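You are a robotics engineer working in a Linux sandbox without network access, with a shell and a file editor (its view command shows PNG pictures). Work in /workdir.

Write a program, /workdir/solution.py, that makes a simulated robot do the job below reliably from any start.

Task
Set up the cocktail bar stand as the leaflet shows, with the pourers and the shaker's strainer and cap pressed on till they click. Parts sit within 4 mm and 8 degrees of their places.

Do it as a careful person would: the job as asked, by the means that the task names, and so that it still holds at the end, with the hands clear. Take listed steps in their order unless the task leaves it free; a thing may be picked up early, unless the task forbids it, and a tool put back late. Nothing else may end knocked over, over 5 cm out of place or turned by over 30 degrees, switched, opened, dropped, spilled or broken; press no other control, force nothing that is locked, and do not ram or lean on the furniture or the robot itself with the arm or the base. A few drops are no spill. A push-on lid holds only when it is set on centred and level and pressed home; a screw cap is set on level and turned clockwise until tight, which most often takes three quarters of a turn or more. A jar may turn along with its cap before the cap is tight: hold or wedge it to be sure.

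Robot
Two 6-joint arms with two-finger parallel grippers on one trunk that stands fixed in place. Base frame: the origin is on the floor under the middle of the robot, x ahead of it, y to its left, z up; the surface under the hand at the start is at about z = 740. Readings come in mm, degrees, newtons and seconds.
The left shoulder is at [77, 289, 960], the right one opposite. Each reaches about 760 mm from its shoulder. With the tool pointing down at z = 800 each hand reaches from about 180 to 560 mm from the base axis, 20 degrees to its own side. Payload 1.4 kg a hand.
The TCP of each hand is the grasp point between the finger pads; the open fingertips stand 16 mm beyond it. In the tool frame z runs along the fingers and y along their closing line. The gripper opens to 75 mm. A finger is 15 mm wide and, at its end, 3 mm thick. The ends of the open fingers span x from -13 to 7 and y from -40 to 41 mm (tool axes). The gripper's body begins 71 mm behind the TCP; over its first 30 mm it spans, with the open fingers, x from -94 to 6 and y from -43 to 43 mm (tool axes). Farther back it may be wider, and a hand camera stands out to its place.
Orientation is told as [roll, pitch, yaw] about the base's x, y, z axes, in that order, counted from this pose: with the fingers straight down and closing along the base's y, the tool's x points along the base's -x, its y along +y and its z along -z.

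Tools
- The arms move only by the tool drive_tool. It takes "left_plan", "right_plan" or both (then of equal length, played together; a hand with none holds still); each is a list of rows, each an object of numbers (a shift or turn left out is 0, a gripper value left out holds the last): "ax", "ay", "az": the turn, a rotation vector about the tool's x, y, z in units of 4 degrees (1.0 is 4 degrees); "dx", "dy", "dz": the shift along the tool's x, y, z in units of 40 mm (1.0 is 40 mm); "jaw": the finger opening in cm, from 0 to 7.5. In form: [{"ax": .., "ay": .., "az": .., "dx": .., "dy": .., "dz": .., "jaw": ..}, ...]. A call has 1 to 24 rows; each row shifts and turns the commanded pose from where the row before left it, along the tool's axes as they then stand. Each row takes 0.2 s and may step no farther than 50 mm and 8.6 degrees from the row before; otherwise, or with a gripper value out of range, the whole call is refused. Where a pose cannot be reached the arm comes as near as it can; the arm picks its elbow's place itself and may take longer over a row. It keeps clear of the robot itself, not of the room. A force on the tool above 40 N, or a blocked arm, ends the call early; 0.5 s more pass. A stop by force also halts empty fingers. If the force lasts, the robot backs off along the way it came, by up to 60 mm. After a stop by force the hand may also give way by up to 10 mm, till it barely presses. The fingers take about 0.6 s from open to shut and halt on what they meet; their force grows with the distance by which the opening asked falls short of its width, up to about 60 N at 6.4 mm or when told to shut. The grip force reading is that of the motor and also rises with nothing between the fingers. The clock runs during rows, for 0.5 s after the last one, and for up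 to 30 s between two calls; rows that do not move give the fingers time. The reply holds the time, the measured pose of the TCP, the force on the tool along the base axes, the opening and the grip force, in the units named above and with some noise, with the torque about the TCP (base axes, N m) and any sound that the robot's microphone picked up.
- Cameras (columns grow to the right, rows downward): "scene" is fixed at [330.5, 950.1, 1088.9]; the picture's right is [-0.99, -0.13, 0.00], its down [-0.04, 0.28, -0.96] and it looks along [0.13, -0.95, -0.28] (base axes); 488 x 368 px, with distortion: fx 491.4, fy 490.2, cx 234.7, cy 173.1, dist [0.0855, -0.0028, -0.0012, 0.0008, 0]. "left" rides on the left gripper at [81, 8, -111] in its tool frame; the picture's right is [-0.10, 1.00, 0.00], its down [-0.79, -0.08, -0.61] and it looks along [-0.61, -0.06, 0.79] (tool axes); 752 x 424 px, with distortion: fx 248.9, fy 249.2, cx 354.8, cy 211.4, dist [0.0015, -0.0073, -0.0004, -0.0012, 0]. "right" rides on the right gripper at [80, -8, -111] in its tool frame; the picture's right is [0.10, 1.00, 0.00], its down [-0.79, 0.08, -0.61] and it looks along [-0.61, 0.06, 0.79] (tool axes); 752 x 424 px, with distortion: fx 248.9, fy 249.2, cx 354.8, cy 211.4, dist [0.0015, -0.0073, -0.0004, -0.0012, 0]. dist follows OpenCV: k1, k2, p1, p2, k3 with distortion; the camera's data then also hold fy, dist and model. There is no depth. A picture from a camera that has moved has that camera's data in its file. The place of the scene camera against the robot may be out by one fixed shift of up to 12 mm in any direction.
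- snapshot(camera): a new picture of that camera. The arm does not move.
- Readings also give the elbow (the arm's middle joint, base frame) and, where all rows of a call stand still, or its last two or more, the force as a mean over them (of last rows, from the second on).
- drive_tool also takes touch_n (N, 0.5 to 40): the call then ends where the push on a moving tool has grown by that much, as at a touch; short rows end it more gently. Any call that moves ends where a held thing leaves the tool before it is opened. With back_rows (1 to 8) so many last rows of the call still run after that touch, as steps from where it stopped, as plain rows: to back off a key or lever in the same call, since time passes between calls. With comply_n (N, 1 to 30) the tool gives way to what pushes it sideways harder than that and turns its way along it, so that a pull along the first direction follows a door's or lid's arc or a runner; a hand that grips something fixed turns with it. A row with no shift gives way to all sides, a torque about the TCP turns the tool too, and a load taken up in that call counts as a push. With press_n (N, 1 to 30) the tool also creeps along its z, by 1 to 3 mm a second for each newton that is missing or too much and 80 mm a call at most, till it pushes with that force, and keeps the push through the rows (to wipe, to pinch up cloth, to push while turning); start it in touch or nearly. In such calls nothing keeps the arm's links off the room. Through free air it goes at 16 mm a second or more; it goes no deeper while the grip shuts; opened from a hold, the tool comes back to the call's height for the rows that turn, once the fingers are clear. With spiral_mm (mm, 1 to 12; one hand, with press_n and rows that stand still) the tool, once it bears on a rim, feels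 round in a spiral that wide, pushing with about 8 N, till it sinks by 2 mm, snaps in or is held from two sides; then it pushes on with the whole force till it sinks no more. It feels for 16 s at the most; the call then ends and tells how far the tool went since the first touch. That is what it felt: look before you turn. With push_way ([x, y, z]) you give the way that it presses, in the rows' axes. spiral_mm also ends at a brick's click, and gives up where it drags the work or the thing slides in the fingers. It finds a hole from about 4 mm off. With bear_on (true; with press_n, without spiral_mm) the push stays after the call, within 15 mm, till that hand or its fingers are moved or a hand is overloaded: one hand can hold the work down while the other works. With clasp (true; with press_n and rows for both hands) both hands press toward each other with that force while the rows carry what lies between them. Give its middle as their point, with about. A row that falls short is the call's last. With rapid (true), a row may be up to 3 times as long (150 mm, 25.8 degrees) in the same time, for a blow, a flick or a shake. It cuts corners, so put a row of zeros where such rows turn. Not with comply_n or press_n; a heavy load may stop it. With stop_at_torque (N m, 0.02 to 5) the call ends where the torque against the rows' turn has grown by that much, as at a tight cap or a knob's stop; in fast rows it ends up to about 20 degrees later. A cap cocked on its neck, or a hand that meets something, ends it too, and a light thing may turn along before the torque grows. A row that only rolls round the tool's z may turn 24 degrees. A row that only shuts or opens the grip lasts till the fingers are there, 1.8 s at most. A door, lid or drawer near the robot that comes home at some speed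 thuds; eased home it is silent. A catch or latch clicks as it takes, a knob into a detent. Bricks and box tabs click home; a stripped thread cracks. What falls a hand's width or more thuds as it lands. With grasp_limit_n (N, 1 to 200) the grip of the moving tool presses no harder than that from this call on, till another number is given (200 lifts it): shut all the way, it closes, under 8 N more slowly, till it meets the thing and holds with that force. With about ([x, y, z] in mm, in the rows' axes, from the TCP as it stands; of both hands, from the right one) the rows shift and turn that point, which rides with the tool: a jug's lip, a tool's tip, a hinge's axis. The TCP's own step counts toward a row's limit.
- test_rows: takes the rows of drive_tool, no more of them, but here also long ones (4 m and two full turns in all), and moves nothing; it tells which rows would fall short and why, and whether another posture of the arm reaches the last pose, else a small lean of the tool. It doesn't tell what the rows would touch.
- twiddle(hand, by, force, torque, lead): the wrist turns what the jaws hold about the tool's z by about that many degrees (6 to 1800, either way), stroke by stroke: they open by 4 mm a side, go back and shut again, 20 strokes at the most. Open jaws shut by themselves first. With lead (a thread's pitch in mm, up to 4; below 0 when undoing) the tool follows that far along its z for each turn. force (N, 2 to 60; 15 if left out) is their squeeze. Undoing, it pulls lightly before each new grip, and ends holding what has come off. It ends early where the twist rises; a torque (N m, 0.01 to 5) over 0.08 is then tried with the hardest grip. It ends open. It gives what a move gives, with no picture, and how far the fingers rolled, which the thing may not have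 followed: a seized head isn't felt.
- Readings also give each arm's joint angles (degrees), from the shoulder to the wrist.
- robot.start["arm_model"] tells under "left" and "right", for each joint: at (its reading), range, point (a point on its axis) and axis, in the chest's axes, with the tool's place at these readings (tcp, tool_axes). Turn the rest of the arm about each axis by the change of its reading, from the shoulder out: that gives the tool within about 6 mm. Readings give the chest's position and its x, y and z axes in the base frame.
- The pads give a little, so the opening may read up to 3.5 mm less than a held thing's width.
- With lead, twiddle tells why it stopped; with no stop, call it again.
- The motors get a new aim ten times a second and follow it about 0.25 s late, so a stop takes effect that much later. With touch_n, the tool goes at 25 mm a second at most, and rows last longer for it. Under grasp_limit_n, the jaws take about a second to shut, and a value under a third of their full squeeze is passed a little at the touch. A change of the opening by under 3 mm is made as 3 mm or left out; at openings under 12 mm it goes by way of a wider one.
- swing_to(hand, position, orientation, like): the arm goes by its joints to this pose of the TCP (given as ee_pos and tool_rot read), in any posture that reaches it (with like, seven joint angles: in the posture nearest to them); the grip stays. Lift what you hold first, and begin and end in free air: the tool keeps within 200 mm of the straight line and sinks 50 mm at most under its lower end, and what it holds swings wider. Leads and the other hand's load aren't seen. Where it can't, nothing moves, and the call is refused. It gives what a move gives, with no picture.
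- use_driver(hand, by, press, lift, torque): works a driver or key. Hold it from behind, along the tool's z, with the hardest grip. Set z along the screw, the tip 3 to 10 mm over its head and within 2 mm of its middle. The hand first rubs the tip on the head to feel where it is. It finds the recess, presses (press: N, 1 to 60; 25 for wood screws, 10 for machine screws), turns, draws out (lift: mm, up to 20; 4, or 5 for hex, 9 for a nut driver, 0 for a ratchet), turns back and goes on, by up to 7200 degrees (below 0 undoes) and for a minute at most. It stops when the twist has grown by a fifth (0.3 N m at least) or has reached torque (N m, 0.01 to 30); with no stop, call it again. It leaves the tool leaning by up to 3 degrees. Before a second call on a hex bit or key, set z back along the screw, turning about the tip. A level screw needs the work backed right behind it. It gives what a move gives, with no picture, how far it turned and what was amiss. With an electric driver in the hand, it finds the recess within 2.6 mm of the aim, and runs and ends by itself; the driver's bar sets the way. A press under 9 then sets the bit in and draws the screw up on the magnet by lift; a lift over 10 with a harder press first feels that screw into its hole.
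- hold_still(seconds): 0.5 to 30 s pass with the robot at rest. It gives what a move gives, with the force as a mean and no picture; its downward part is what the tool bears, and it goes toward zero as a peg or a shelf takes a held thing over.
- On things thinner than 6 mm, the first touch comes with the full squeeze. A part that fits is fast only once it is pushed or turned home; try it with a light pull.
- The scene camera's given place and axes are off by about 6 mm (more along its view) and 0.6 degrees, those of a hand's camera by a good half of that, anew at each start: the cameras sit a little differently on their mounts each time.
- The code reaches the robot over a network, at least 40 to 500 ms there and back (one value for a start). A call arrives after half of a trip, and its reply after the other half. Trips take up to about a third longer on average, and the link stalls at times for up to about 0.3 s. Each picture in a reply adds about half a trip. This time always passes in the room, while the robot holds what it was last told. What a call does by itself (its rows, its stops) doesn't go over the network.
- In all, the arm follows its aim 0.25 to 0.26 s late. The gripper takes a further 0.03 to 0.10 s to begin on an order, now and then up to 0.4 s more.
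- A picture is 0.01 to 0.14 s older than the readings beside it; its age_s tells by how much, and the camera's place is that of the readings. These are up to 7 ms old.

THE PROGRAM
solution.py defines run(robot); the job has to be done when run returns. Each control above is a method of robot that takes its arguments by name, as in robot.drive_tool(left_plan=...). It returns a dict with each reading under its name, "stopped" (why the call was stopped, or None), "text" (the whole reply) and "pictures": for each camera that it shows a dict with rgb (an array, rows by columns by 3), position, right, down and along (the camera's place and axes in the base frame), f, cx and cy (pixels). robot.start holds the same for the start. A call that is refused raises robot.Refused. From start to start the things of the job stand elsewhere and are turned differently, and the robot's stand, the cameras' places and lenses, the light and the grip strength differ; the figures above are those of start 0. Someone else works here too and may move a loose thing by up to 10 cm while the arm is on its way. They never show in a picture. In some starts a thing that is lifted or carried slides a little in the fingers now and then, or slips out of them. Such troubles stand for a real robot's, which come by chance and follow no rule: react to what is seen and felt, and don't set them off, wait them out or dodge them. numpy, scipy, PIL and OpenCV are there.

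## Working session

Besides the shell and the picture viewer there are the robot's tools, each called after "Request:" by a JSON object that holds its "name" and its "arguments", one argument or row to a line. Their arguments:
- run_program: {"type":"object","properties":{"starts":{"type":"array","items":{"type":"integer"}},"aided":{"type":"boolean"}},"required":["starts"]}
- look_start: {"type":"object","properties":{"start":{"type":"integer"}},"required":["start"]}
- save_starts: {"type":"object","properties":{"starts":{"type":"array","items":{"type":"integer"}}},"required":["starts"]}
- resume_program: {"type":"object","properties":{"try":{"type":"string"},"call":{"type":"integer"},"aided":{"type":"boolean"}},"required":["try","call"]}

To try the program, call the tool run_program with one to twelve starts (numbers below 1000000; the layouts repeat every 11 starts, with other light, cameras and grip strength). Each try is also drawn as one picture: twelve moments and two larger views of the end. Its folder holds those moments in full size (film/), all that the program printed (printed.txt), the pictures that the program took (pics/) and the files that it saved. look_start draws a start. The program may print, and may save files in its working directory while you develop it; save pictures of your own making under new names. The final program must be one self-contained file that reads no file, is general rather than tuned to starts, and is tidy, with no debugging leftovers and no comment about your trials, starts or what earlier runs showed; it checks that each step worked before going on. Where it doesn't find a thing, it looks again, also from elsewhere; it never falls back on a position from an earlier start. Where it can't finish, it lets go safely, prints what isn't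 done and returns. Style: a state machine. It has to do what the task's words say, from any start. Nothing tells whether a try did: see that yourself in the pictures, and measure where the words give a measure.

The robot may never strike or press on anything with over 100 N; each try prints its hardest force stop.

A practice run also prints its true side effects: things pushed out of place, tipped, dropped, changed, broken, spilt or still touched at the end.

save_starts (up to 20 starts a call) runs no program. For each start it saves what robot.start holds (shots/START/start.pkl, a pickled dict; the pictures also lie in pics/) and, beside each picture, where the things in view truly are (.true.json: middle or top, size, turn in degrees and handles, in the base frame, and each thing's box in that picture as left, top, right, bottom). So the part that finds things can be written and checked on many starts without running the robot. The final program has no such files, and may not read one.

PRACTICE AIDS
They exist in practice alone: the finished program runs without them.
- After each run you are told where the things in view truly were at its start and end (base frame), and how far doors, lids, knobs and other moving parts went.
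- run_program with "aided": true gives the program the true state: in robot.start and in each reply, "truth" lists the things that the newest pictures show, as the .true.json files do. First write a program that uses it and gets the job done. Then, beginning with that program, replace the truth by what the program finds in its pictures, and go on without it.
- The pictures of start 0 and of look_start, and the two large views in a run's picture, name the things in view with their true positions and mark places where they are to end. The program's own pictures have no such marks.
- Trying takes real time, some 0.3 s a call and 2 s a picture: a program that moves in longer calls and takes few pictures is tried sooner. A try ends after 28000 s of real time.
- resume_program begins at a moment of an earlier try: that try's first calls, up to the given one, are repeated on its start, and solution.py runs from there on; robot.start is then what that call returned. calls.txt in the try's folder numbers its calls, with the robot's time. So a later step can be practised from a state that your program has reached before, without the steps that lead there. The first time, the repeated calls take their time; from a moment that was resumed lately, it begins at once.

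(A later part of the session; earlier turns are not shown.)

```bash
cd /workdir; cat dev/src/f_move.py dev/src/g_room.py
```

```text
# ---------------------------------------------------------------- driving an arm

class Trouble(Exception):
    """A step went wrong in a way that a fresh look and a new try may mend."""


class OutOfReach(Trouble):
    """The arm cannot get there."""


class Arm:
    """One arm, driven by its joints: `aim` is what the motors are told, `read` is where they have got to."""

    STIFFNESS = np.array([80., 80., 80., 10., 10., 10.])
    SLIP = np.radians([.08, .15, .2, .15, .1, .1])

    def __init__(self, robot, side, calibration):
        self.robot, self.side, self.calibration = robot, side, calibration
        self.clicks = 0
        self.take(robot.start)
        self.aim = self.read
        # Each joint trails its aim by a bias, plus its friction in the way it last moved. Both are learnt.
        self.trail = np.radians([(0, .3), (-.3, 1.3), (-.2, .5), (0, .7), (0, .7), (0, .5)])
        self.trail_doubt = np.radians([.1, .4, .25, .25, .2, .2])[:, None, None] ** 2 * np.eye(2)

    def listen(self, reply):
        self.clicks += any(sound in str(reply.get('heard')) for sound in ('snap', 'click'))
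        return reply

    def take(self, reply):
        self.reply, self.opening = self.listen(reply), reply[f'{self.side}_width']
        azimuth, shoulder, _, elbow, pitch, swing, roll = np.radians(reply[f'{self.side}_joint angles'])
        mirror = -SIGN[self.side]
        self.read = np.array([mirror * azimuth, shoulder, elbow, pitch, mirror * (np.pi / 2 - swing), mirror * roll])
        self.sharpen(reply[f'{self.side}_ee_pos'], read_axes(reply[f'{self.side}_tool_rot']), np.zeros(3), .0005)

    def sharpen(self, place, axes, point, doubt):
        """Readings are rounded; the told place of a point of the tool, with the tool's axes, sharpens the joints'."""
        noise = np.array([.04] * 3 + [.0005] * 3)
        tcp, now, _ = forward(self.side, self.read)
        misfit = np.r_[place - tcp - now @ point, turn_of(axes @ now.T)] / noise
        slope = self.jacobian(point) / noise[:, None]
        self.read = self.read + np.linalg.solve(slope.T @ slope + np.eye(6) / doubt ** 2, slope.T @ misfit)

    def tool(self, read):
        return self.calibration.tool(self.side, self.calibration.flexed(self.side, read))

    def joints_for(self, tcp, axes):
        return self.calibration.joints_for(self.side, tcp, axes)

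    @property
    def pose(self):
        return self.calibration.tool(self.side, self.calibration.flexed(self.side, self.read, self.aim - self.read))

    def look(self):
        picture = self.listen(self.robot.snapshot(camera=self.side))['pictures'][self.side]
        place, axes = self.calibration.told_mount[self.side]
        self.sharpen(picture['position'], picture_axes(picture) @ axes.T, place, .001)
        view = View(picture, self.side, self.calibration.flexed(self.side, self.read, self.aim - self.read), self.opening)
        self.calibration.pose_view(view)
        view.mask_hand(*self.calibration.mount[self.side])
        view.learn_wood()
        return view

    def rest(self):
        """Make the present reading the aim, which also makes the aim known after a call that ended early."""
        tcp, axes, _ = forward(self.side, self.read)
        self.aim = self.read
        self.take(self.robot.swing_to(hand=self.side, position=tcp.tolist(), like=self.reply[f'{self.side}_joint angles'],
                                      orientation=Rotation.from_matrix(axes @ FINGERS_DOWN).as_euler('xyz', True).tolist()))

    def paced(self, path, step):
        """The path cut into rows of at most `step` mm, and of as much turn as suits that."""
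        tcp, axes, _ = forward(self.side, path)
        lengths = np.maximum(norm(np.diff(tcp, axis=0)), 330 * norm(turn_of(axes[:-1].transpose(0, 2, 1) @ axes[1:])))
        along = np.r_[0, np.cumsum(lengths + 1e-6)]
        marks = np.linspace(0, along[-1], int(along[-1] / step) + 2)[1:]
        return np.column_stack([np.interp(marks, along, joint) for joint in path.T])

    def drive(self, aims, jaw=None, **options):
        """Play one row for each aim."""
        aims = np.vstack([self.paced(np.array(pair), 44) for pair in zip([self.aim, *aims], aims)])
        tcp, axes, _ = forward(self.side, np.vstack([self.aim, aims]))
        back = axes[:-1].transpose(0, 2, 1)
        steps = np.c_[apply(back, np.diff(tcp, axis=0)) / 40, np.degrees(turn_of(back @ axes[1:])) / 4]
        rows = [dict(zip(('dx', 'dy', 'dz', 'ax', 'ay', 'az'), step)) for step in steps.tolist()]
        if jaw is not None:
            rows[0]['jaw'] = float(np.clip(jaw, 0, 75)) / 10
        for first in range(0, len(rows), 24):
            self.take(self.robot.drive_tool(**{f'{self.side}_plan': rows[first:first + 24]}, **options))
            why = self.reply['stopped']
            if why or any('reach' in key for key in self.reply):
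                self.rest()
                raise Trouble(why) if why else OutOfReach(f'the {self.side} arm fell short')
        self.aim = aims[-1]

    def relax(self):
        """Stop pushing on whatever the tool touches."""
        self.drive([self.read + self.trail[:, 0]])

    def place_of(self, point):
        tcp, axes = self.pose
        return tcp + axes @ point

    def set_jaw(self, opening, **options):
        self.drive([self.aim], opening, **options)

    def with_friction(self, path):
        """The aims that make the joints follow `path`, and the way in which each joint moved last."""
        bias, friction = self.trail.T
        way, aims = np.clip((self.aim - self.read - bias) / friction, -1, 1), []
        for before, now in zip([self.read, *path], path):
            way = np.clip(way + (now - before) / .002, -1, 1)
            aims.append(now + bias + way * friction)
        return aims, way

    def learn_friction(self, way, moved):
        for k in np.flatnonzero(moved & (np.abs(way) == 1)):
            row, doubt = np.array([1., way[k]]), self.trail_doubt[k] + np.diag([.001, .0005]) ** 2
            gain = doubt @ row / (row @ doubt @ row + .005 ** 2)
            self.trail[k] += gain * np.clip(self.aim[k] - self.read[k] - row @ self.trail[k], -.012, .012)
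            self.trail_doubt[k] = doubt - np.outer(gain, row @ doubt)
        self.trail[:, 1] = self.trail[:, 1].clip(.003, .045)

    def follow(self, corners, step, jaw=None, free=True):
        """Go by the joints through the corners, easing into each. `free` says that nothing will be touched."""
        path, before = [], self.read
        for start, end in zip([self.read, *corners], corners):
            rows = self.paced(start + np.linspace(0, 1, 20)[:, None] * (end - start), step)
            path += [*rows[:-1], end + .25 * (np.vstack([start, rows])[-2] - end), end]
        self.trace(np.array(path), jaw, free)

    def loading(self, force, point):
        """How far the aims must lie beyond the joints for `point` of the tool to push with `force`."""
        return force @ self.jacobian(point)[:3] / 1000 / self.STIFFNESS

    def trace(self, path, jaw=None, free=True, load=0.):
        if not joint_room(path).min() > -1:
            raise OutOfReach(f'a move is out of the {self.side} arm\'s reach')
        aims, way = self.with_friction(path)
        aims = np.array(aims) + load
        before = np.vstack([self.read, path])[max(len(path) - 4, 0)]
        self.drive(aims, jaw)
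        if free:
            self.learn_friction(way, way * (self.read - before) > .01)

    def line(self, tcp, axes, step, pivot=np.zeros(3)):
        """Readings along a straight move of `pivot`, a point in the tool's frame."""
        start, start_axes = self.tool(self.read)
        rotation = turn_of(axes @ start_axes.T)
        first, last = start + start_axes @ pivot, tcp + axes @ pivot
        share = np.linspace(0, 1, int(max(norm(last - first), 200 * norm(rotation)) / step) + 2)[1:, None]
        axes = turn(share * rotation) @ start_axes
        return self.joints_for(first + share * (last - first) - axes @ pivot, axes)

    def slide(self, tcp, axes, step=8, jaw=None, free=True, pivot=np.zeros(3)):
        self.trace(self.line(tcp, axes, step, pivot), jaw, free)

    def lift(self, height, step=8):
        """Go straight up, as far as the arm reaches."""
        tcp, axes = self.tool(self.read)
        path = self.line(tcp + max(height, 1) * UP, axes, step)
        path = path[np.minimum.accumulate(joint_room(path)) > -1]
        if len(path):
            self.trace(path, free=False)

    def dip(self, point, depth):
        """Lower a point of the tool by the shoulder alone, so that no other joint slips."""
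        bias, friction = self.trail[1]
        start = max(self.aim[1], self.read[1] + bias + .6 * friction)
        aims = np.tile(self.aim, (7, 1))
        aims[:, 1] = np.linspace(start, self.read[1] + bias + friction - depth / self.jacobian(point)[2, 1], len(aims))
        self.drive(aims)

    def jacobian(self, point):
        """How a point of the tool shifts (mm) and the tool turns with each joint."""
        tcp, axes, _ = forward(self.side, self.read + 1e-5 * np.eye(7, 6))
        place = tcp + axes @ point
        return np.c_[place[:6] - place[6], turn_of(axes[:6] @ axes[6].T)].T / 1e-5

    def settle(self, tcp, axes, point=np.zeros(3), within=(1., 1., 2., .03, .03, .03), tries=8, fall=-UP):
        """Nudge the joints until `point` of the tool is where this pose has it. Gives what is left, in tolerances.

        Sideways errors count as they will be once the point has gone on along `fall` to its proper height.
        """
        weights = np.eye(6)
        weights[:2, 2] = -fall[:2] / fall[2]
        weights /= np.array(within)[:, None]
        for count in range(tries + 1):
            now, now_axes = self.pose
            error = weights @ np.r_[tcp + axes @ point - now - now_axes @ point, turn_of(axes @ now_axes.T)]
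            if norm(error) < 1 or count == tries:
                return norm(error)
            slope = weights @ self.jacobian(point)
            # Few joints should move, since each one that does may slip too far.
            choices = []
            for moving in np.mgrid[(slice(2),) * 6].reshape(6, -1).T[1:]:
                used = slope * moving
                change = np.linalg.solve(used.T @ used + np.eye(6) / .03 ** 2, used.T @ error)
                choices.append((norm(error - used @ change) ** 2 + ((used * self.SLIP) ** 2).sum(), change))
            change = min(choices, key=lambda choice: choice[0])[1]
            bias, friction = self.trail.T
            way, lag = np.sign(change), self.aim - self.read - bias
            push = np.maximum(way * lag, .85 * friction) + np.maximum(.8 * np.abs(change), .6 * self.SLIP)
            self.drive([self.read + bias + np.where(way, way * push, .8 * lag)])


# ---------------------------------------------------------------- keeping clear

# The robot's own body, with the margin that the robot keeps from it.
PLATFORM = Board((400, 862, 92), {}).put(-28, 0, 0, floor=777)
ARM_POSTS = [Body(Shape([(0, 65), (290, 65)]), arm_base(side) - 105 * UP) for side in SIGN]
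FAR = 40.


def clearance(solids, side, joints, tcp, axes, balls):
    """For each pose, the least distance (up to FAR) from the hand's balls to the solids, and to the table."""
    links = forward(side, joints)[2][:, 1:]
    centres = np.concatenate([tcp[:, None] + balls[:, :3] @ axes.transpose(0, 2, 1), links], 1)
    radii = np.r_[balls[:, 3], 48, 42]
    gaps = np.full(len(tcp), FAR)
    for solid in solids:
        pose, ball = np.nonzero(((centres - solid.middle) ** 2).sum(-1) < (solid.reach + FAR + radii) ** 2)
        np.minimum.at(gaps, pose, solid.distance(centres[pose, ball]) - radii[ball])
    return gaps, (centres[..., 2] - radii).min(1) - TABLE


def find_path(arm, goal, solids, balls, held=None):
    """Corners of a joint path that keeps clear, with a margin that grows away from its ends."""
    ends = np.array([arm.read, goal])
    end_tcp, end_axes = arm.tool(ends)
    end_gaps, end_heights = clearance(solids, arm.side, ends, end_tcp, end_axes, balls)
    cruise = np.clip(end_heights.min() - 5, 115, 165)

    def cost(paths):
        share = np.linspace(0, 1, 36 // (paths.shape[1] - 1) + 1)[1:, None]
        joints = (paths[:, :-1, None] * (1 - share) + paths[:, 1:, None] * share).reshape(-1, 6)
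        tcp, axes = arm.tool(joints)
        gaps, heights = clearance(solids, arm.side, joints, tcp, axes, balls)
        away = tcp[:, None] - end_tcp
        short = ((end_gaps - 1 + .25 * norm(away)).min(1).clip(None, 30) - gaps).clip(0)
        # Away from its ends a path also clears a part that may have been moved since it was seen.
        short += .4 * ((end_heights - 2 + .8 * norm(away[..., :2])).min(1).clip(None, cruise) - heights).clip(0)
        if held is not None:
            short += 100 * ((end_axes @ held.axis)[:, 2].min() - .1 - (axes @ held.axis)[:, 2]).clip(0)
        short = short.reshape(len(paths), -1)
        return short.max(1) + short.mean(1), norm(np.diff(paths, axis=1) * [1, 1, 1, .5, .5, .3]).sum(1)

    best, (least, _) = ends, cost(ends[None])
    least = least[0]
    mean, spread = np.array([[0, 0, 60., 0]] * 2), np.array([[40, 40, 50, .15]] * 2)
    for _ in range(6):
        if least < 1:
            break
        offsets = mean + spread * RNG.normal(size=(50, 2, 4))
        axes = turn((offsets[..., 3:] * end_axes[:, :, 1]).reshape(-1, 3)).reshape(-1, 2, 3, 3) @ end_axes
        corners = arm.joints_for(end_tcp + offsets[..., :3], axes)
        good = joint_room(corners).min(1) > 2
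        if not good.any():
            mean, spread = .7 * mean, 1.2 * spread
            continue
        paths = np.array([[ends[0], *pair, ends[1]] for pair in corners[good]])
        short, length = cost(paths)
        order = np.argsort(short + length)
        if short[order[0]] < least:
            best, least = paths[order[0]], short[order[0]]
        mean = offsets[good][order[:5]].mean(0)
    if least > 15:
        raise OutOfReach(f'no clear way for the {arm.side} arm')
    return best[1:]
```

```bash
cd /workdir; cat dev/src/h_plan.py dev/src/i_world.py
```

```text
# ---------------------------------------------------------------- choosing how to hold a part

SPINS = turn(np.radians(np.arange(0, 360, 10))[:, None] * UP)


class Grip:
    """A way to hold a part: the part in the tool's frame, its width between the pads, and a penalty."""

    def __init__(self, held, width, penalty, spare=9.):
        self.held, self.width, self.penalty = held, width, penalty
        self.opening = min(width + 2 * spare, 75)
        self.balls = hand_balls(self.opening)

    def holding(self, held):
        """The same grip, with the part as it has come to sit in it."""
        return Grip(held, self.width, 0., (self.opening - self.width) / 2)

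    def poses(self, body, spins=SPINS):
        """The tool's poses that hold `body` so, for each spin about the body's axis."""
        axes = body.axes @ spins @ self.held.axes.T
        return body.foot - axes @ self.held.foot, axes


def side_grip(shape, height, lean, penalty, pad=(-3., 0., 7.), spare=9.):
    """The pads on the part's sides at `height`, the fingers leaning by `lean` degrees from its axis."""
    down = np.array([np.sin(np.radians(lean)), 0, np.cos(np.radians(lean))])
    width = 2 * shape.radius_at(height + np.arange(-8, 9)).max()
    return Grip(Body(shape, pad + height * down, -down, np.cross([0, 1, 0], down)), width, penalty, spare)


def end_grip(shape, sign, penalty):
    """The pads on the two ends of a short part."""
    axis = np.array([0., sign, 0.])
    return Grip(Body(shape, [0, 0, 10.5] - axis * shape.length / 2, axis, (1, 0, 0)), shape.length, penalty)


class Spot:
    """Where a part is or may be put. In a socket it sinks by `depth`; `rim` is the socket's body, if it has one."""

    def __init__(self, body, depth=0, rim=None):
        self.body, self.depth, self.rim = body, depth, rim
        self.rise = depth + 14


def hover_height(body, grip, axes):
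    """How far the open hand must rise from its grip to be above the part."""
    top = (body.at([0, body.shape.length])[:, 2] + body.shape.radius * norm(body.axis[:2])).max()
    return np.maximum(top - (body.foot - axes @ grip.held.foot)[..., 2] + 28, 30)


def awkwardness(arm, tcp, axes, rise, balls, solids):
    """For each tool pose, how awkward it is to come down to it from `rise` higher; infinite where the arm can't."""
    tcp, axes = tcp + np.array([0, .35, 1])[:, None, None] * rise * UP, np.array([axes] * 3)
    joints = arm.joints_for(tcp, axes)
    room = joint_room(joints).min(0)
    good = (room > 2) & (axes[0, :, 2, 2] < -.15)
    costs = np.full(len(good), np.inf)
    if good.any():
        gap, height = clearance(solids, arm.side, joints[:, good].reshape(-1, 6), tcp[:, good].reshape(-1, 3),
                                axes[:, good].reshape(-1, 3, 3), balls)
        gap, height = gap.reshape(3, -1).min(0), height.reshape(3, -1).min(0)
        posture = (joints[0, good, 4] / 1.) ** 2 + (joints[0, good, 5] / 1.8) ** 2 + 30 * axes[0, good, 2, 1] ** 2
        tightness = 14 / gap.clip(2) + 4 * (2 - gap).clip(0) + 2 * (2 - height).clip(0) + 6 * (-height).clip(0)
        costs[good] = np.where((gap > -4) & (height > -2.5), 12 / room[good] + tightness + posture, np.inf)
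    return costs


def stance_costs(arm, grip, spot, solids):
    """For each spin, the cost of taking or leaving a part at a spot."""
    tcp, axes = grip.poses(spot.body)
    rise = np.maximum(hover_height(spot.body, grip, axes), spot.rise)[:, None]
    costs = awkwardness(arm, tcp, axes, rise, grip.balls, solids) + grip.penalty / 2
    good = np.isfinite(costs)
    if spot.depth and good.any():
        # A socket should be in the camera's sight, and is best seen from the front.
        mouth = spot.body.at(spot.depth + 3) + (spot.body.shape.profile[0, 1] + 3) * heading(np.arange(4) * np.pi / 2)
        eyes = tcp[good] + spot.rise * UP + axes[good] @ arm.calibration.mount[arm.side][0]
        hidden = hidden_by(solids, np.repeat(eyes, len(mouth), axis=0), np.tile(mouth, (len(eyes), 1)))
        costs[good] += 8 * hidden.reshape(len(eyes), -1).mean(1) + 2 - 2 * unit((eyes - spot.body.foot)[:, :2]) @ spot.body.front[:2]
    return costs


def fingertip_grips(arm, body, solids):
    """A grip at any slant on the collar of a lying pourer, for fetching it out of a tight corner."""
    collar, balls = body.at(17.5), hand_balls(37)

    def costs(axes, depth):
        skew = np.degrees(np.arcsin(np.abs(axes[..., 1] @ body.axis).clip(0, 1)))
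        penalty = 3 + (skew / 14) ** 2 + (depth - 10.5) ** 2 / 2 + 1000 * (skew > 50)
        return awkwardness(arm, collar - depth[:, None] * axes[..., 2], axes, 40, balls, solids) + penalty, penalty, skew

    axes = turn(RNG.normal(0, .3, (6000, 1)) * heading(RNG.uniform(0, 7, 6000))) @ tool_axes(
        np.arctan2(*(collar - arm_base(arm.side))[1::-1]) + RNG.uniform(-2.2, 2.2, 6000), RNG.uniform(-.3, .9, 6000))
    depth = RNG.uniform(10.5, 13, 6000)
    for spread in (.08, .04, .02):
        best = np.argsort(costs(axes, depth)[0])[:8]
        axes = np.vstack([axes[best], turn(RNG.normal(0, spread, (400, 3))) @ np.repeat(axes[best], 50, axis=0)])
        depth = np.r_[depth[best], np.repeat(depth[best], 50) + RNG.normal(0, .4, 400)].clip(10, 13)
    cost, penalty, skew = costs(axes, depth)
    return [Grip(body.seen_from(collar - depth[k] * axes[k, :, 2], axes[k]), 20 + .15 * skew[k], 2 * penalty[k], 8.5 - .075 * skew[k])
            for k in np.argsort(cost)[:1] if cost[k] < 1000]


class Route:
    """The cheapest chain of picks and puts that gets a part to its seat, by way of spare spots if need be."""

    STEP = 8.

    def __init__(self, arms, grips, spots, solids):
        """The first spot is the seat. A bottle must face the same way as the seat's body does."""
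        self.ways = [(arm, grip) for arm in arms for grip in grips]
        self.spots, self.solids = spots, solids
        costs = np.array([self.table(spot) for spot in spots])
        turns = np.arange(len(SPINS))
        self.plus, self.minus = (turns[:, None] + turns) % len(turns), (turns[:, None] - turns) % len(turns)
        # to_go[spot, k]: the cost from a part at that spot with its front at spin k; in_hand[way, k] likewise.
        self.to_go = np.full((len(spots), len(turns)), np.inf)
        self.to_go[0, :1 if spots[0].body.shape is BOTTLE else None] = 0
        for _ in range(4):
            self.in_hand = (costs[:, :, None] + self.to_go[:, None, self.plus]).min((0, 3))
            self.to_go[1:] = self.STEP + (costs[1:, :, None] + self.in_hand[:, self.minus]).min((1, 3))

    def table(self, spot):
        return np.array([stance_costs(arm, grip, spot, self.solids) for arm, grip in self.ways])

    def first_pick(self, spot, noise):
        """Cost, arm, grip and spin for taking the part where it is."""
        costs = self.table(spot) + self.in_hand[:, self.minus[0]]
        way, spin = np.unravel_index((costs + noise * RNG.random(costs.shape)).argmin(), costs.shape)
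        return costs[way, spin], *self.ways[way], SPINS[spin]

    def next_put(self, arm, grip):
        """Cost, spot and spin for a part that is held by `grip`, whose front is the part's."""
        costs = np.array([stance_costs(arm, grip, spot, self.solids) for spot in self.spots]) + self.to_go
        spot, spin = np.unravel_index(costs.argmin(), costs.shape)
        return costs[spot, spin], self.spots[spot], SPINS[spin]


# ---------------------------------------------------------------- what the robot knows of the table

# Tool poses of the left arm (x, y, z, yaw, lean), high above all parts; the right arm's are their mirror images.
PARK = (230, 540, 990, 20, 10)
FIRST_LOOKS = [(420, 520, 960, -20, 12), (560, 230, 965, -25, 25), (440, 300, 950, -75, 0), (440, 120, 960, -10, 12),
               (400, 40, 960, 45, 20), (270, 60, 970, -20, 0), (330, 200, 990, -20, 35), (280, 300, 950, -60, -10)]
OPEN_HAND = hand_balls(75)


def own_pose(side, x, y, z, yaw, lean):
    return np.array([x, SIGN[side] * y, z], float), tool_axes(SIGN[side] * np.radians(yaw), np.radians(lean))


class Part:
    """A part that has been found. `seat` names the step whose place it has taken."""

    def __init__(self, kind, body):
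        self.kind, self.body, self.seat, self.clicked = kind, body, None, False


class World:
    def __init__(self, robot):
        self.stand = Board(STAND_SIZE, STAND_HOLES, STAND_RINGS)
        self.calibration = Calibration(robot.start, self.stand)
        self.arms = [Arm(robot, side, self.calibration) for side in SIGN]
        self.fixtures, self.parts, self.lost, self.lenses = [], [], [], {}
        self.rack = self.leaflet = self.active = self.area = None

    def solids(self, but=None):
        return self.fixtures + [part.body for part in self.parts if part is not but]

    def seated(self, name):
        return next((part for part in self.parts if part.seat == name), None)

    def obstacles(self, but=None):
        return self.solids(but) + [PLATFORM] + ARM_POSTS

    def clicks(self):
        return sum(arm.clicks for arm in self.arms)

    def use(self, arm):
        """Only one arm is over the table at a time."""
        if self.active not in (None, arm):
            self.park()
        self.active = arm

    def park(self):
        self.travel(self.active, *own_pose(self.active.side, *PARK), jaw=75)

    def travel(self, arm, tcp, axes, part=None, held=None, jaw=None):
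        """Go to a pose by a clear way. `held` is `part` in the tool's frame."""
        self.use(arm)
        balls = hand_balls(max(arm.opening, jaw or 0))
        if held is not None:
            balls = np.vstack([balls, held.balls()])
        arm.follow(find_path(arm, arm.joints_for(tcp, axes), self.obstacles(part), balls, held), 40 if held is None else 24, jaw)

    # ------------------------------------------------------------ looking

    def fit_stand(self, view, but=None, held=None):
        """How the stand, with the parts that are seated on it, lies in a view."""
        riders = [part.body for part in self.parts if part.seat and part is not but]
        others = [solid for solid in self.solids(but)[1:] if solid not in riders]
        if held is not None:
            others.append(held.carried(*self.calibration.tool(view.side, view.joints)))
        return self.calibration.fit_stand(view, riders, others)

    def viewpoints(self, targets, count, earlier=(), distances=(190, 280), height=30, sides=None):
        """Arms and tool poses that together show the target points best, given the earlier views."""
        choices = []
        for arm in self.arms:
            aim = targets[RNG.integers(len(targets), size=1500)]
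            yaw = np.arctan2(*(aim - arm_base(arm.side)).T[1::-1]) + RNG.uniform(-1.9, 1.9, len(aim))
            axes = tool_axes(yaw, RNG.uniform(-.2, .8, len(aim)))
            eye = aim - RNG.uniform(*distances, (len(aim), 1)) * (axes @ unit(np.array([-.27, 0, 1])))
            place, mount = self.calibration.mount[arm.side]
            tcp = eye - axes @ place
            joints = arm.joints_for(tcp, axes)
            good = np.flatnonzero((joint_room(joints) > 4) & (tcp[:, 2] > TABLE + height) & (sides is None or sides(eye)))[:250]
            gaps, heights = clearance(self.obstacles(), arm.side, joints[good], tcp[good], axes[good], OPEN_HAND)
            good = good[(gaps > 30) & (heights > height)]
            good = good[~hidden_by(self.solids(), eye[good], aim[good] + 32 * unit(eye - aim)[good])]
            for k in good:
                lens = self.lenses[arm.side]
                lens.eye, lens.axes = eye[k], axes[k] @ mount
                choices.append((arm, tcp[k], axes[k], eye[k], view_weight(lens, targets)))
        if not choices:
            return []
        eyes, weights = np.array([choice[3] for choice in choices]), np.array([choice[4] for choice in choices])
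        cover = sum((view_weight(view, targets) for view in earlier), np.full(len(targets), .5))
        worth, chosen = np.array([1 + .2 * (choice[0] is self.active) for choice in choices]), []
        for _ in range(count):
            best = (worth * (1 / cover - 1 / (cover + weights)).sum(1)).argmax()
            chosen.append(choices[best][:3])
            cover = cover + weights[best]
            worth *= np.minimum(norm(eyes - eyes[best]) / 120, 1)
        return sorted(chosen, key=lambda choice: (choice[0] is not self.active, choice[0].side, choice[1][1] * -SIGN[choice[0].side]))

    def look_at(self, targets, count, **options):
        views = []
        for arm, tcp, axes in self.viewpoints(targets, count, **options):
            with contextlib.suppress(OutOfReach):
                self.travel(arm, tcp, axes, jaw=75)
                views.append(arm.look())
        return views

    def calibrate(self, views):
        """Learn from each view that shows the stand, beginning with those that show it best."""
        def shown(view):
            points = self.stand.edges(view.eye)[0]
            return (view.shows(points) / norm(points - view.eye)).sum()

        rest = sorted(views, key=shown, reverse=True)
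        for _ in range(2):
            for view in list(rest):
                self.calibration.pose_view(view)
                twist, information, found = self.fit_stand(view)
                if found > .4:
                    self.calibration.add(view, twist, information)
                    self.calibration.update(3 if len(self.calibration.sightings[view.side]) < 3 else 1)
                    rest.remove(view)
                view.cache.clear()
        self.calibration.update()
        for view in views:
            self.calibration.pose_view(view)

    def survey(self):
        """Learn the arms' errors, and find the stand, the rack, the leaflet and the parts."""
        views = []
        self.use(self.arms[1])
        for arm in self.arms:
            arm.rest()
        for arm in self.arms:
            for pose in FIRST_LOOKS:
                self.travel(arm, *own_pose(arm.side, *pose), jaw=75)
                views.append(arm.look())
            self.calibration.fit_mount(views[-len(FIRST_LOOKS):])
            for view in views[-len(FIRST_LOOKS):]:
                view.mask_hand(*self.calibration.mount[arm.side])
                self.calibration.pose_view(view)
            self.lenses[arm.side] = copy.copy(views[-1])
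        self.calibration.guess_stand(views)
        self.calibrate(views)
        if min(map(len, self.calibration.sightings.values())) < 3:
            raise Trouble('the stand was not found')
        self.rack, self.leaflet = find_rack(views, self.stand), find_leaflet(views, self.stand)
        self.fixtures = [self.stand, self.rack, self.leaflet, *find_bystanders(views, self.stand)]
        self.area = (170, 800), tuple(self.stand.origin[1] + np.array([-620, 620]))
        cells = self.free_cells(self.area, 24)
        more = self.look_at(cells, 14, earlier=views, distances=(280, 350), height=165)
        self.calibrate(more)
        self.find(KINDS.values(), views + more, self.area)
        self.lost = [(kind, None) for kind in KINDS.values() if self.missing(kind)]

    def lose(self, part):
        """The part is not where it was thought to be."""
        self.parts.remove(part)
        self.lost.append((part.kind, part.body.middle))

    def search(self, kind, near):
        """Look for a missing part, upright or fallen: near where it last was, and then all over the table."""
        areas, views, missing = [(self.area, 14)], [], self.missing(kind)
        if near is not None:
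            areas.insert(0, ([(middle - 135, middle + 135) for middle in near[:2]], 5))
        for area, count in areas:
            cells = self.free_cells(area, 24)
            if len(cells) and self.missing(kind) >= max(missing, 1):
                height = 165 if kind.floor > TABLE else 110
                views += self.look_at(cells, count, earlier=views, distances=(height + 90, height + 170), height=height)
                for view in views[-count:]: keep(view, 'search_' + kind.name, area=area)  #dbg
                self.find([kind], views, area, fallen=True)

    def free_cells(self, area, step):
        """Points just over the table in front of the leaflet."""
        cells = np.mgrid[slice(*area[0], step), slice(*area[1], step), TABLE + 15:TABLE + 16].reshape(3, -1).T
        reach = np.min([norm(cells - arm_base(side)) for side in SIGN], axis=0)
        return cells[(reach < 740) & (self.leaflet.local(cells)[:, 2] > 10 - 200 * (np.abs(self.leaflet.local(cells)[:, 1]) > 220))]

    def missing(self, kind):
        return kind.count - sum(part.kind is kind for part in self.parts)

    def find(self, kinds, views, area, fallen=False, share=.5):
        """Add the parts of these kinds that the views show, as long as some are missing."""
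        searches = [(kind, lying) for kind in kinds for lying in (False, True) if fallen or lying == kind.lies]
        for score, kind, body in sorted(find_parts(views, searches, area, self.fixtures), key=lambda found: -found[0] / found[1].sure):
            balls = body.balls()[:, :3]
            free = all(solid.distance(balls[balls[:, 2] > TABLE + 26 * (kind.floor > TABLE)]).min(initial=9) > 0
                       for solid in self.solids())
            behind = self.leaflet.local(body.foot)[2] < 0 and abs(self.leaflet.local(body.foot)[1]) < 220
            if self.missing(kind) and score > share * kind.sure and free and not behind:
                if kind.shape is BOTTLE:
                    body = find_label(views, body, kind.colour, self.solids())
                self.parts.append(Part(kind, body))
                say('  found', kind.name, body.middle, body.axis, round(score / kind.sure, 2), truth(kind, body))  #dbg
```

```bash
cd /workdir; cat dev/src/j_handle.py dev/src/k_job.py
```

```text
# ---------------------------------------------------------------- close looks

PADS = np.array([-3., 0., 7.])


def refit_resting(world, part, view, loose=1.):
    """Where a resting part is in a close view, and how well its outline was found there."""
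    body, solids = part.body, world.solids(part)
    turns = [.02, .02, .15] if body.axis[2] < .7 else [.03, .03, .001] if body.shape.profile[0, 1] < 6 else [.004, .004, .001]
    spread = spread_along(np.eye(3), turns, [4 * loose, 4 * loose, .7])
    pivot = body.at(np.max(part.kind.heights))
    body, _, found = fit_body(view, body, spread, pivot, lambda points: hidden_by(solids, view.eye, points), (4, 3, 2, 1.2))
    return body, found


def from_hand(arm, view):
    """The same picture, posed in the tool's frame."""
    view = view.like(view.rgb)
    view.eye, view.axes = arm.calibration.mount[arm.side]
    return view


def refit_held(world, part, held, view):
    """Where a part sits in the hand, in the tool's frame. It may have slid since the last look."""
    arm, solids = world.active, world.solids(part)
    own = from_hand(arm, view)
    tcp, axes = arm.calibration.tool(arm.side, view.joints)

    def hidden(points):
        return behind_hand(view.opening, own.eye, points) | hidden_by(solids, view.eye, tcp + points @ axes.T)

    near, _, found = fit_body(own, held, spread_along(np.eye(3), [.01, .03, .02], [1.5, .5, 1.5]), PADS, hidden)
    far, _, far_found = fit_body(own, held, spread_along(np.eye(3), [.02, .1, .03], [4, .7, 4]), PADS, hidden, (5, 4, 3, 2, 1.2))
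    say('    in hand', round(found, 2), round(far_found, 2), far.foot - near.foot)  #dbg
    return (far, far_found) if far_found > 1.15 * found else (near, found)


def refit_tip(arm, held, view):
    """A held pin, swung about its head to where its rod ends. The rod must show bright against the dark stand."""
    own = from_hand(arm, view)
    length = (PADS - held.foot) @ held.axis
    head, width = held.at(length), held.shape.radius_at(20) + 1.4
    side = unit(np.cross(held.axis, own.eye - head))
    heights, offsets = np.mgrid[-34:46:.5, -12:12:.2]

    def place(height, offset):
        return held.at(height) + (offset * (1 - height / length))[..., None] * side

    def light(shift):
        strip = sample(own.contrast(), own.project(place(heights, offsets) + shift * side))[..., 0]
        return cv2.blur(np.log(strip + .05), (5, 3))

    ridge = (light(0) - np.maximum(light(-width), light(width))).clip(-.05, .25)
    total = np.cumsum(ridge, axis=0)
    ends = np.arange(16, len(total) - 44)
    score = (total[ends + 44] - total[ends]) / 44 + (total[ends + 16] - 2 * total[ends] + total[ends - 16]) / 16
    row, column = np.unravel_index(score.argmax(), score.shape)
    ray = unit(place(heights[ends[row], 0], offsets[0, column]) - own.eye)
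    nearest = (head - own.eye) @ ray
    tip = own.eye + ray * (nearest + np.sqrt(max(length ** 2 + nearest ** 2 - norm(head - own.eye) ** 2, 0)))
    return held.moved(turn(np.cross(held.axis, unit(head - tip))), 0, head), score.max()


def sight_label(world, part):
    """The bottle, facing as close views of its label's edges show."""
    body = part.body
    outs = heading(np.array([-LABEL_REACH, LABEL_REACH])) @ body.axes.T

    def sides(eyes):
        toward = unit(eyes - body.middle)
        return (toward @ outs.T).max(1) > .8 * np.sqrt(1 - (toward @ body.axis) ** 2).clip(.55)

    views = world.look_at(body.at(LABEL_HEIGHTS[2]) + body.shape.radius * outs, 2, distances=(170, 260), height=70, sides=sides)
    for view in views:
        seen, found = refit_resting(world, part, view)
        view.eye = view.eye + body.middle - seen.middle
        keep(view, 'label_' + part.kind.name, body=body)  #dbg
        say('    label view', seen.middle - body.middle, round(found, 2), ang(find_label([view], body, part.kind.colour, world.solids(part)).axes @ body.axes.T))  #dbg
    return find_label(views, body, part.kind.colour, world.solids(part)) if views else body


def stand_shift(world, part, held, view, point):
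    """How far from its known place this view shows a point that rides on the stand."""
    twist, _, found = world.fit_stand(view, part, held)
    say('    stand', twist[3:] + np.cross(twist[:3], point - world.stand.origin), round(found, 2))  #dbg
    return (twist[3:] + np.cross(twist[:3], point - world.stand.origin)) * (found > .15)


def find_place(world, part, spot, held, view):
    """The body that the held part will be in its socket, where this view shows that."""
    shift = stand_shift(world, part, held, view, spot.body.foot)
    if spot.rim:
        rim = spot.rim.moved(shift=shift)
        others = [held.carried(*world.calibration.tool(view.side, view.joints))]
        others += [solid for solid in world.solids(part) if solid is not spot.rim]
        top = rim.at(rim.shape.length)
        seen, _, found = fit_body(view, rim, spread_along(np.eye(3), [.005] * 3, [1.2, 1.2, .2]), top,
                                  lambda points: hidden_by(others, view.eye, points), (2, 1.2))
        say('    rim', seen.at(rim.shape.length) - top, round(found, 2))  #dbg
        keep(view, 'rim_' + part.kind.name, body=seen)  #dbg
        shift = shift + (seen.at(rim.shape.length) - top) * (found > .2)
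    return spot.body.moved(shift=shift)


# ---------------------------------------------------------------- the job

def side_grips(shape, height, leans, best=15, **options):
    return [side_grip(shape, height, lean, min(((lean - best) / 22) ** 2, 4), **options) for lean in leans]


LOW_PAD = (-1., 0., 10.)
LEANS = (-20, -10, 0, 10, 20, 30, 40, 47)
GRIP_HEIGHTS = {BOTTLE: 42, JAR: 42, TIN: 84, JIGGER: 46, STRAINER: 40, CAP: 14, MUDDLER: 129, STIRRER: 141, PICK: 80}
GRIPS = {BOTTLE: side_grips(BOTTLE, 42, LEANS),
         JAR: side_grips(JAR, 42, LEANS),
         TIN: side_grips(TIN, 84, (*LEANS, 53)),
         JIGGER: side_grips(JIGGER, 46, LEANS),
         STRAINER: side_grips(STRAINER, 40, LEANS, pad=LOW_PAD),
         CAP: side_grips(CAP, 14, LEANS, pad=LOW_PAD),
         MUDDLER: side_grips(MUDDLER, 129, LEANS),
         STIRRER: side_grips(STIRRER, 141, LEANS[2:]),
         PICK: side_grips(PICK, 80, LEANS[2:], spare=7),
         POURER: side_grips(POURER, 17.5, (62, 70, 78), best=66, pad=(-3., 0., 10.), spare=8)
         + side_grips(POURER, 17.5, (90, 105, 120, 135), best=100, pad=LOW_PAD, spare=8)
         + side_grips(POURER, 17.5, (-90, -75, -60, -45), best=-80, pad=LOW_PAD, spare=8)
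         + [end_grip(POURER, sign, 8) for sign in (1, -1)]}
FALLEN_GRIPS = {shape: side_grips(shape, height, (54, 61, 68, 90, 115, -90, -65), best=54, pad=LOW_PAD)
                for shape, height in GRIP_HEIGHTS.items()}
# For a part that stays in its seat, to press it home or to turn it.
SEATED_GRIPS = {POURER: side_grips(POURER, 19, LEANS[2:-1], pad=LOW_PAD), STRAINER: GRIPS[STRAINER][2:-1],
                CAP: GRIPS[CAP][2:-1], BOTTLE: GRIPS[BOTTLE]}


def nearest_pose(grip, body, axes, step=1e-6):
    """Of the poses that hold `body` by this grip, in spins of `step`, the one that is turned least from `axes`."""
    spin = body.axes.T @ axes @ grip.held.axes
    return grip.poses(body, turn(round(np.arctan2(spin[1, 0] - spin[0, 1], spin[0, 0] + spin[1, 1]) / step) * step * UP))


class Entry:
    """How a foot goes past a rim: tilted, set down `short` of the middle, pushed lightly and drawn on by `drag`."""

    def __init__(self, tilt, short, drag, push):
        self.tilt, self.short, self.drag, self.push = np.radians(tilt), short, drag, push

    def path(self, held, axes, mouth, way):
        """Tool poses and pushes that lower the foot's leading edge, draw it against the wall and right the part."""
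        high = 3 + held.shape.profile[0, 1] * np.sin(self.tilt)
        rows = np.cumsum([0, 3, 2, 5, 3 + int(self.tilt / .05), 2])
        keys = [(-self.short, high, self.tilt, 0), (-self.short, 0, self.tilt, 0), (-self.short, -1, self.tilt, 1),
                (self.drag, -2, self.tilt, 1), (self.drag, -4, 0, 1), (0, -6, 0, 1)]
        ahead, height, tilt, push = (np.interp(np.arange(rows[-1] + 1), rows, key)[:, None] for key in np.array(keys).T)
        axes = turn(tilt * np.cross(UP, way)) @ axes
        return mouth + ahead * way + height * UP - axes @ held.foot, axes, self.push * push


WELL, COVER, CORK, PIN = Entry(8, 3, 8, 4), Entry(8, -3, -8, 3), Entry(20, 1.5, 5, 1.5), Entry(0, 0, 0, 1)


class Step:
    """One part to seat: in a hole of the stand, or on the part of an earlier step. `depth` is how far it sinks."""

    def __init__(self, name, kind, entry, depth, base=None):
        self.name, self.kind, self.entry, self.depth, self.base = name, KINDS[kind], entry, depth, base


STEPS = {step.name: step for step in (
    *(Step(colour, colour, WELL, 14) for colour in ('orange', 'green', 'red')),
    *(Step(f'{colour} pourer', 'pourer', CORK, 12, colour) for colour in ('orange', 'green', 'red')),
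    Step('tin', 'tin', WELL, 12), Step('strainer', 'strainer', COVER, 9.5, 'tin'), Step('cap', 'cap', COVER, 11.5, 'strainer'),
    Step('jigger', 'jigger', WELL, 10), Step('jar', 'jar', WELL, 12),
    Step('stirrer', 'stirrer', PIN, 22), Step('muddler', 'muddler', WELL, 20),
    *(Step(hole, 'pick', PIN, 22) for hole in PICK_HOLES))}


def seat_of(world, step):
    if step.base:
        rim = world.seated(step.base).body
    elif step.entry is PIN:
        inner = STAND_HOLES[step.name][2]
        outer = inner + COLLAR_WIDTH
        rim = Body(Shape([(0, outer), (COLLAR_HEIGHT, outer)], [(COLLAR_HEIGHT, outer), (COLLAR_HEIGHT, inner)]),
                   world.stand.hole(step.name))
    else:
        rim = None
    mouth = rim.at(rim.shape.length) if rim else world.stand.hole(step.name)
    return Spot(Body(step.kind.shape, mouth - step.depth * UP, UP, -world.stand.axes[:, 0]), step.depth, rim)


def present_spot(part):
    spot = Spot(part.body)
    if part.body.axis[2] > .7 and part.body.foot[2] > TABLE + 2:
        spot.rise = 34
    return spot


def table_spots(world, part, upright, lying):
    """Places on the bare table, near the arms, where a part can be put down."""
    kind, solids = part.kind, world.solids(part)
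    x, y, _ = world.stand.origin
    cells = world.free_cells(((max(x - 250, 240), 480), (y - 480, y + 480)), 20)
    room = np.min([solid.distance(cells) for solid in solids], axis=0) - kind.shape.radius
    reach = np.array([norm((cells - arm_base(side))[:, :2]) for side in SIGN])
    bodies = []
    for off in (np.abs(reach[0] - 330), np.abs(reach[1] - 330), reach.max(0) - 330):
        worth = np.minimum(room, 90) - .4 * off - 1000 * (room < 30)
        for _ in range(2):
            x, y, _ = cells[worth.argmax()]
            worth -= 100 * (norm(cells[:, :2] - [x, y]) < 90)
            if upright:
                bodies.append(Body(kind.shape, [x, y, TABLE]))
            if lying:
                bodies += [kind.lying(x, y, yaw) for yaw in np.radians(np.arange(0, 360, 30))]
    return [Spot(body) for body in bodies if min(solid.distance(body.balls()[:, :3]).min() for solid in solids) > 15]


def routes(world, step, part, staged):
    """The direct way of a part to its seat, or the ways that may put it down in between for a new grip."""
    shape, solids, lying = part.kind.shape, world.obstacles(part), part.body.axis[2] < .7
    grips, spots = GRIPS[shape] + (FALLEN_GRIPS.get(shape, []) if lying else []), [seat_of(world, step)]
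    if staged:
        spots += table_spots(world, part, shape.profile[0, 1] > 10, lying)
        if shape is POURER:
            grips += [grip for arm in world.arms for grip in fingertip_grips(arm, part.body, solids)]
        if shape is PICK:
            spots += [seat_of(world, STEPS[hole]) for hole in PICK_HOLES if hole != step.name and not world.seated(hole)]
    return Route(world.arms, grips, spots, solids)
```

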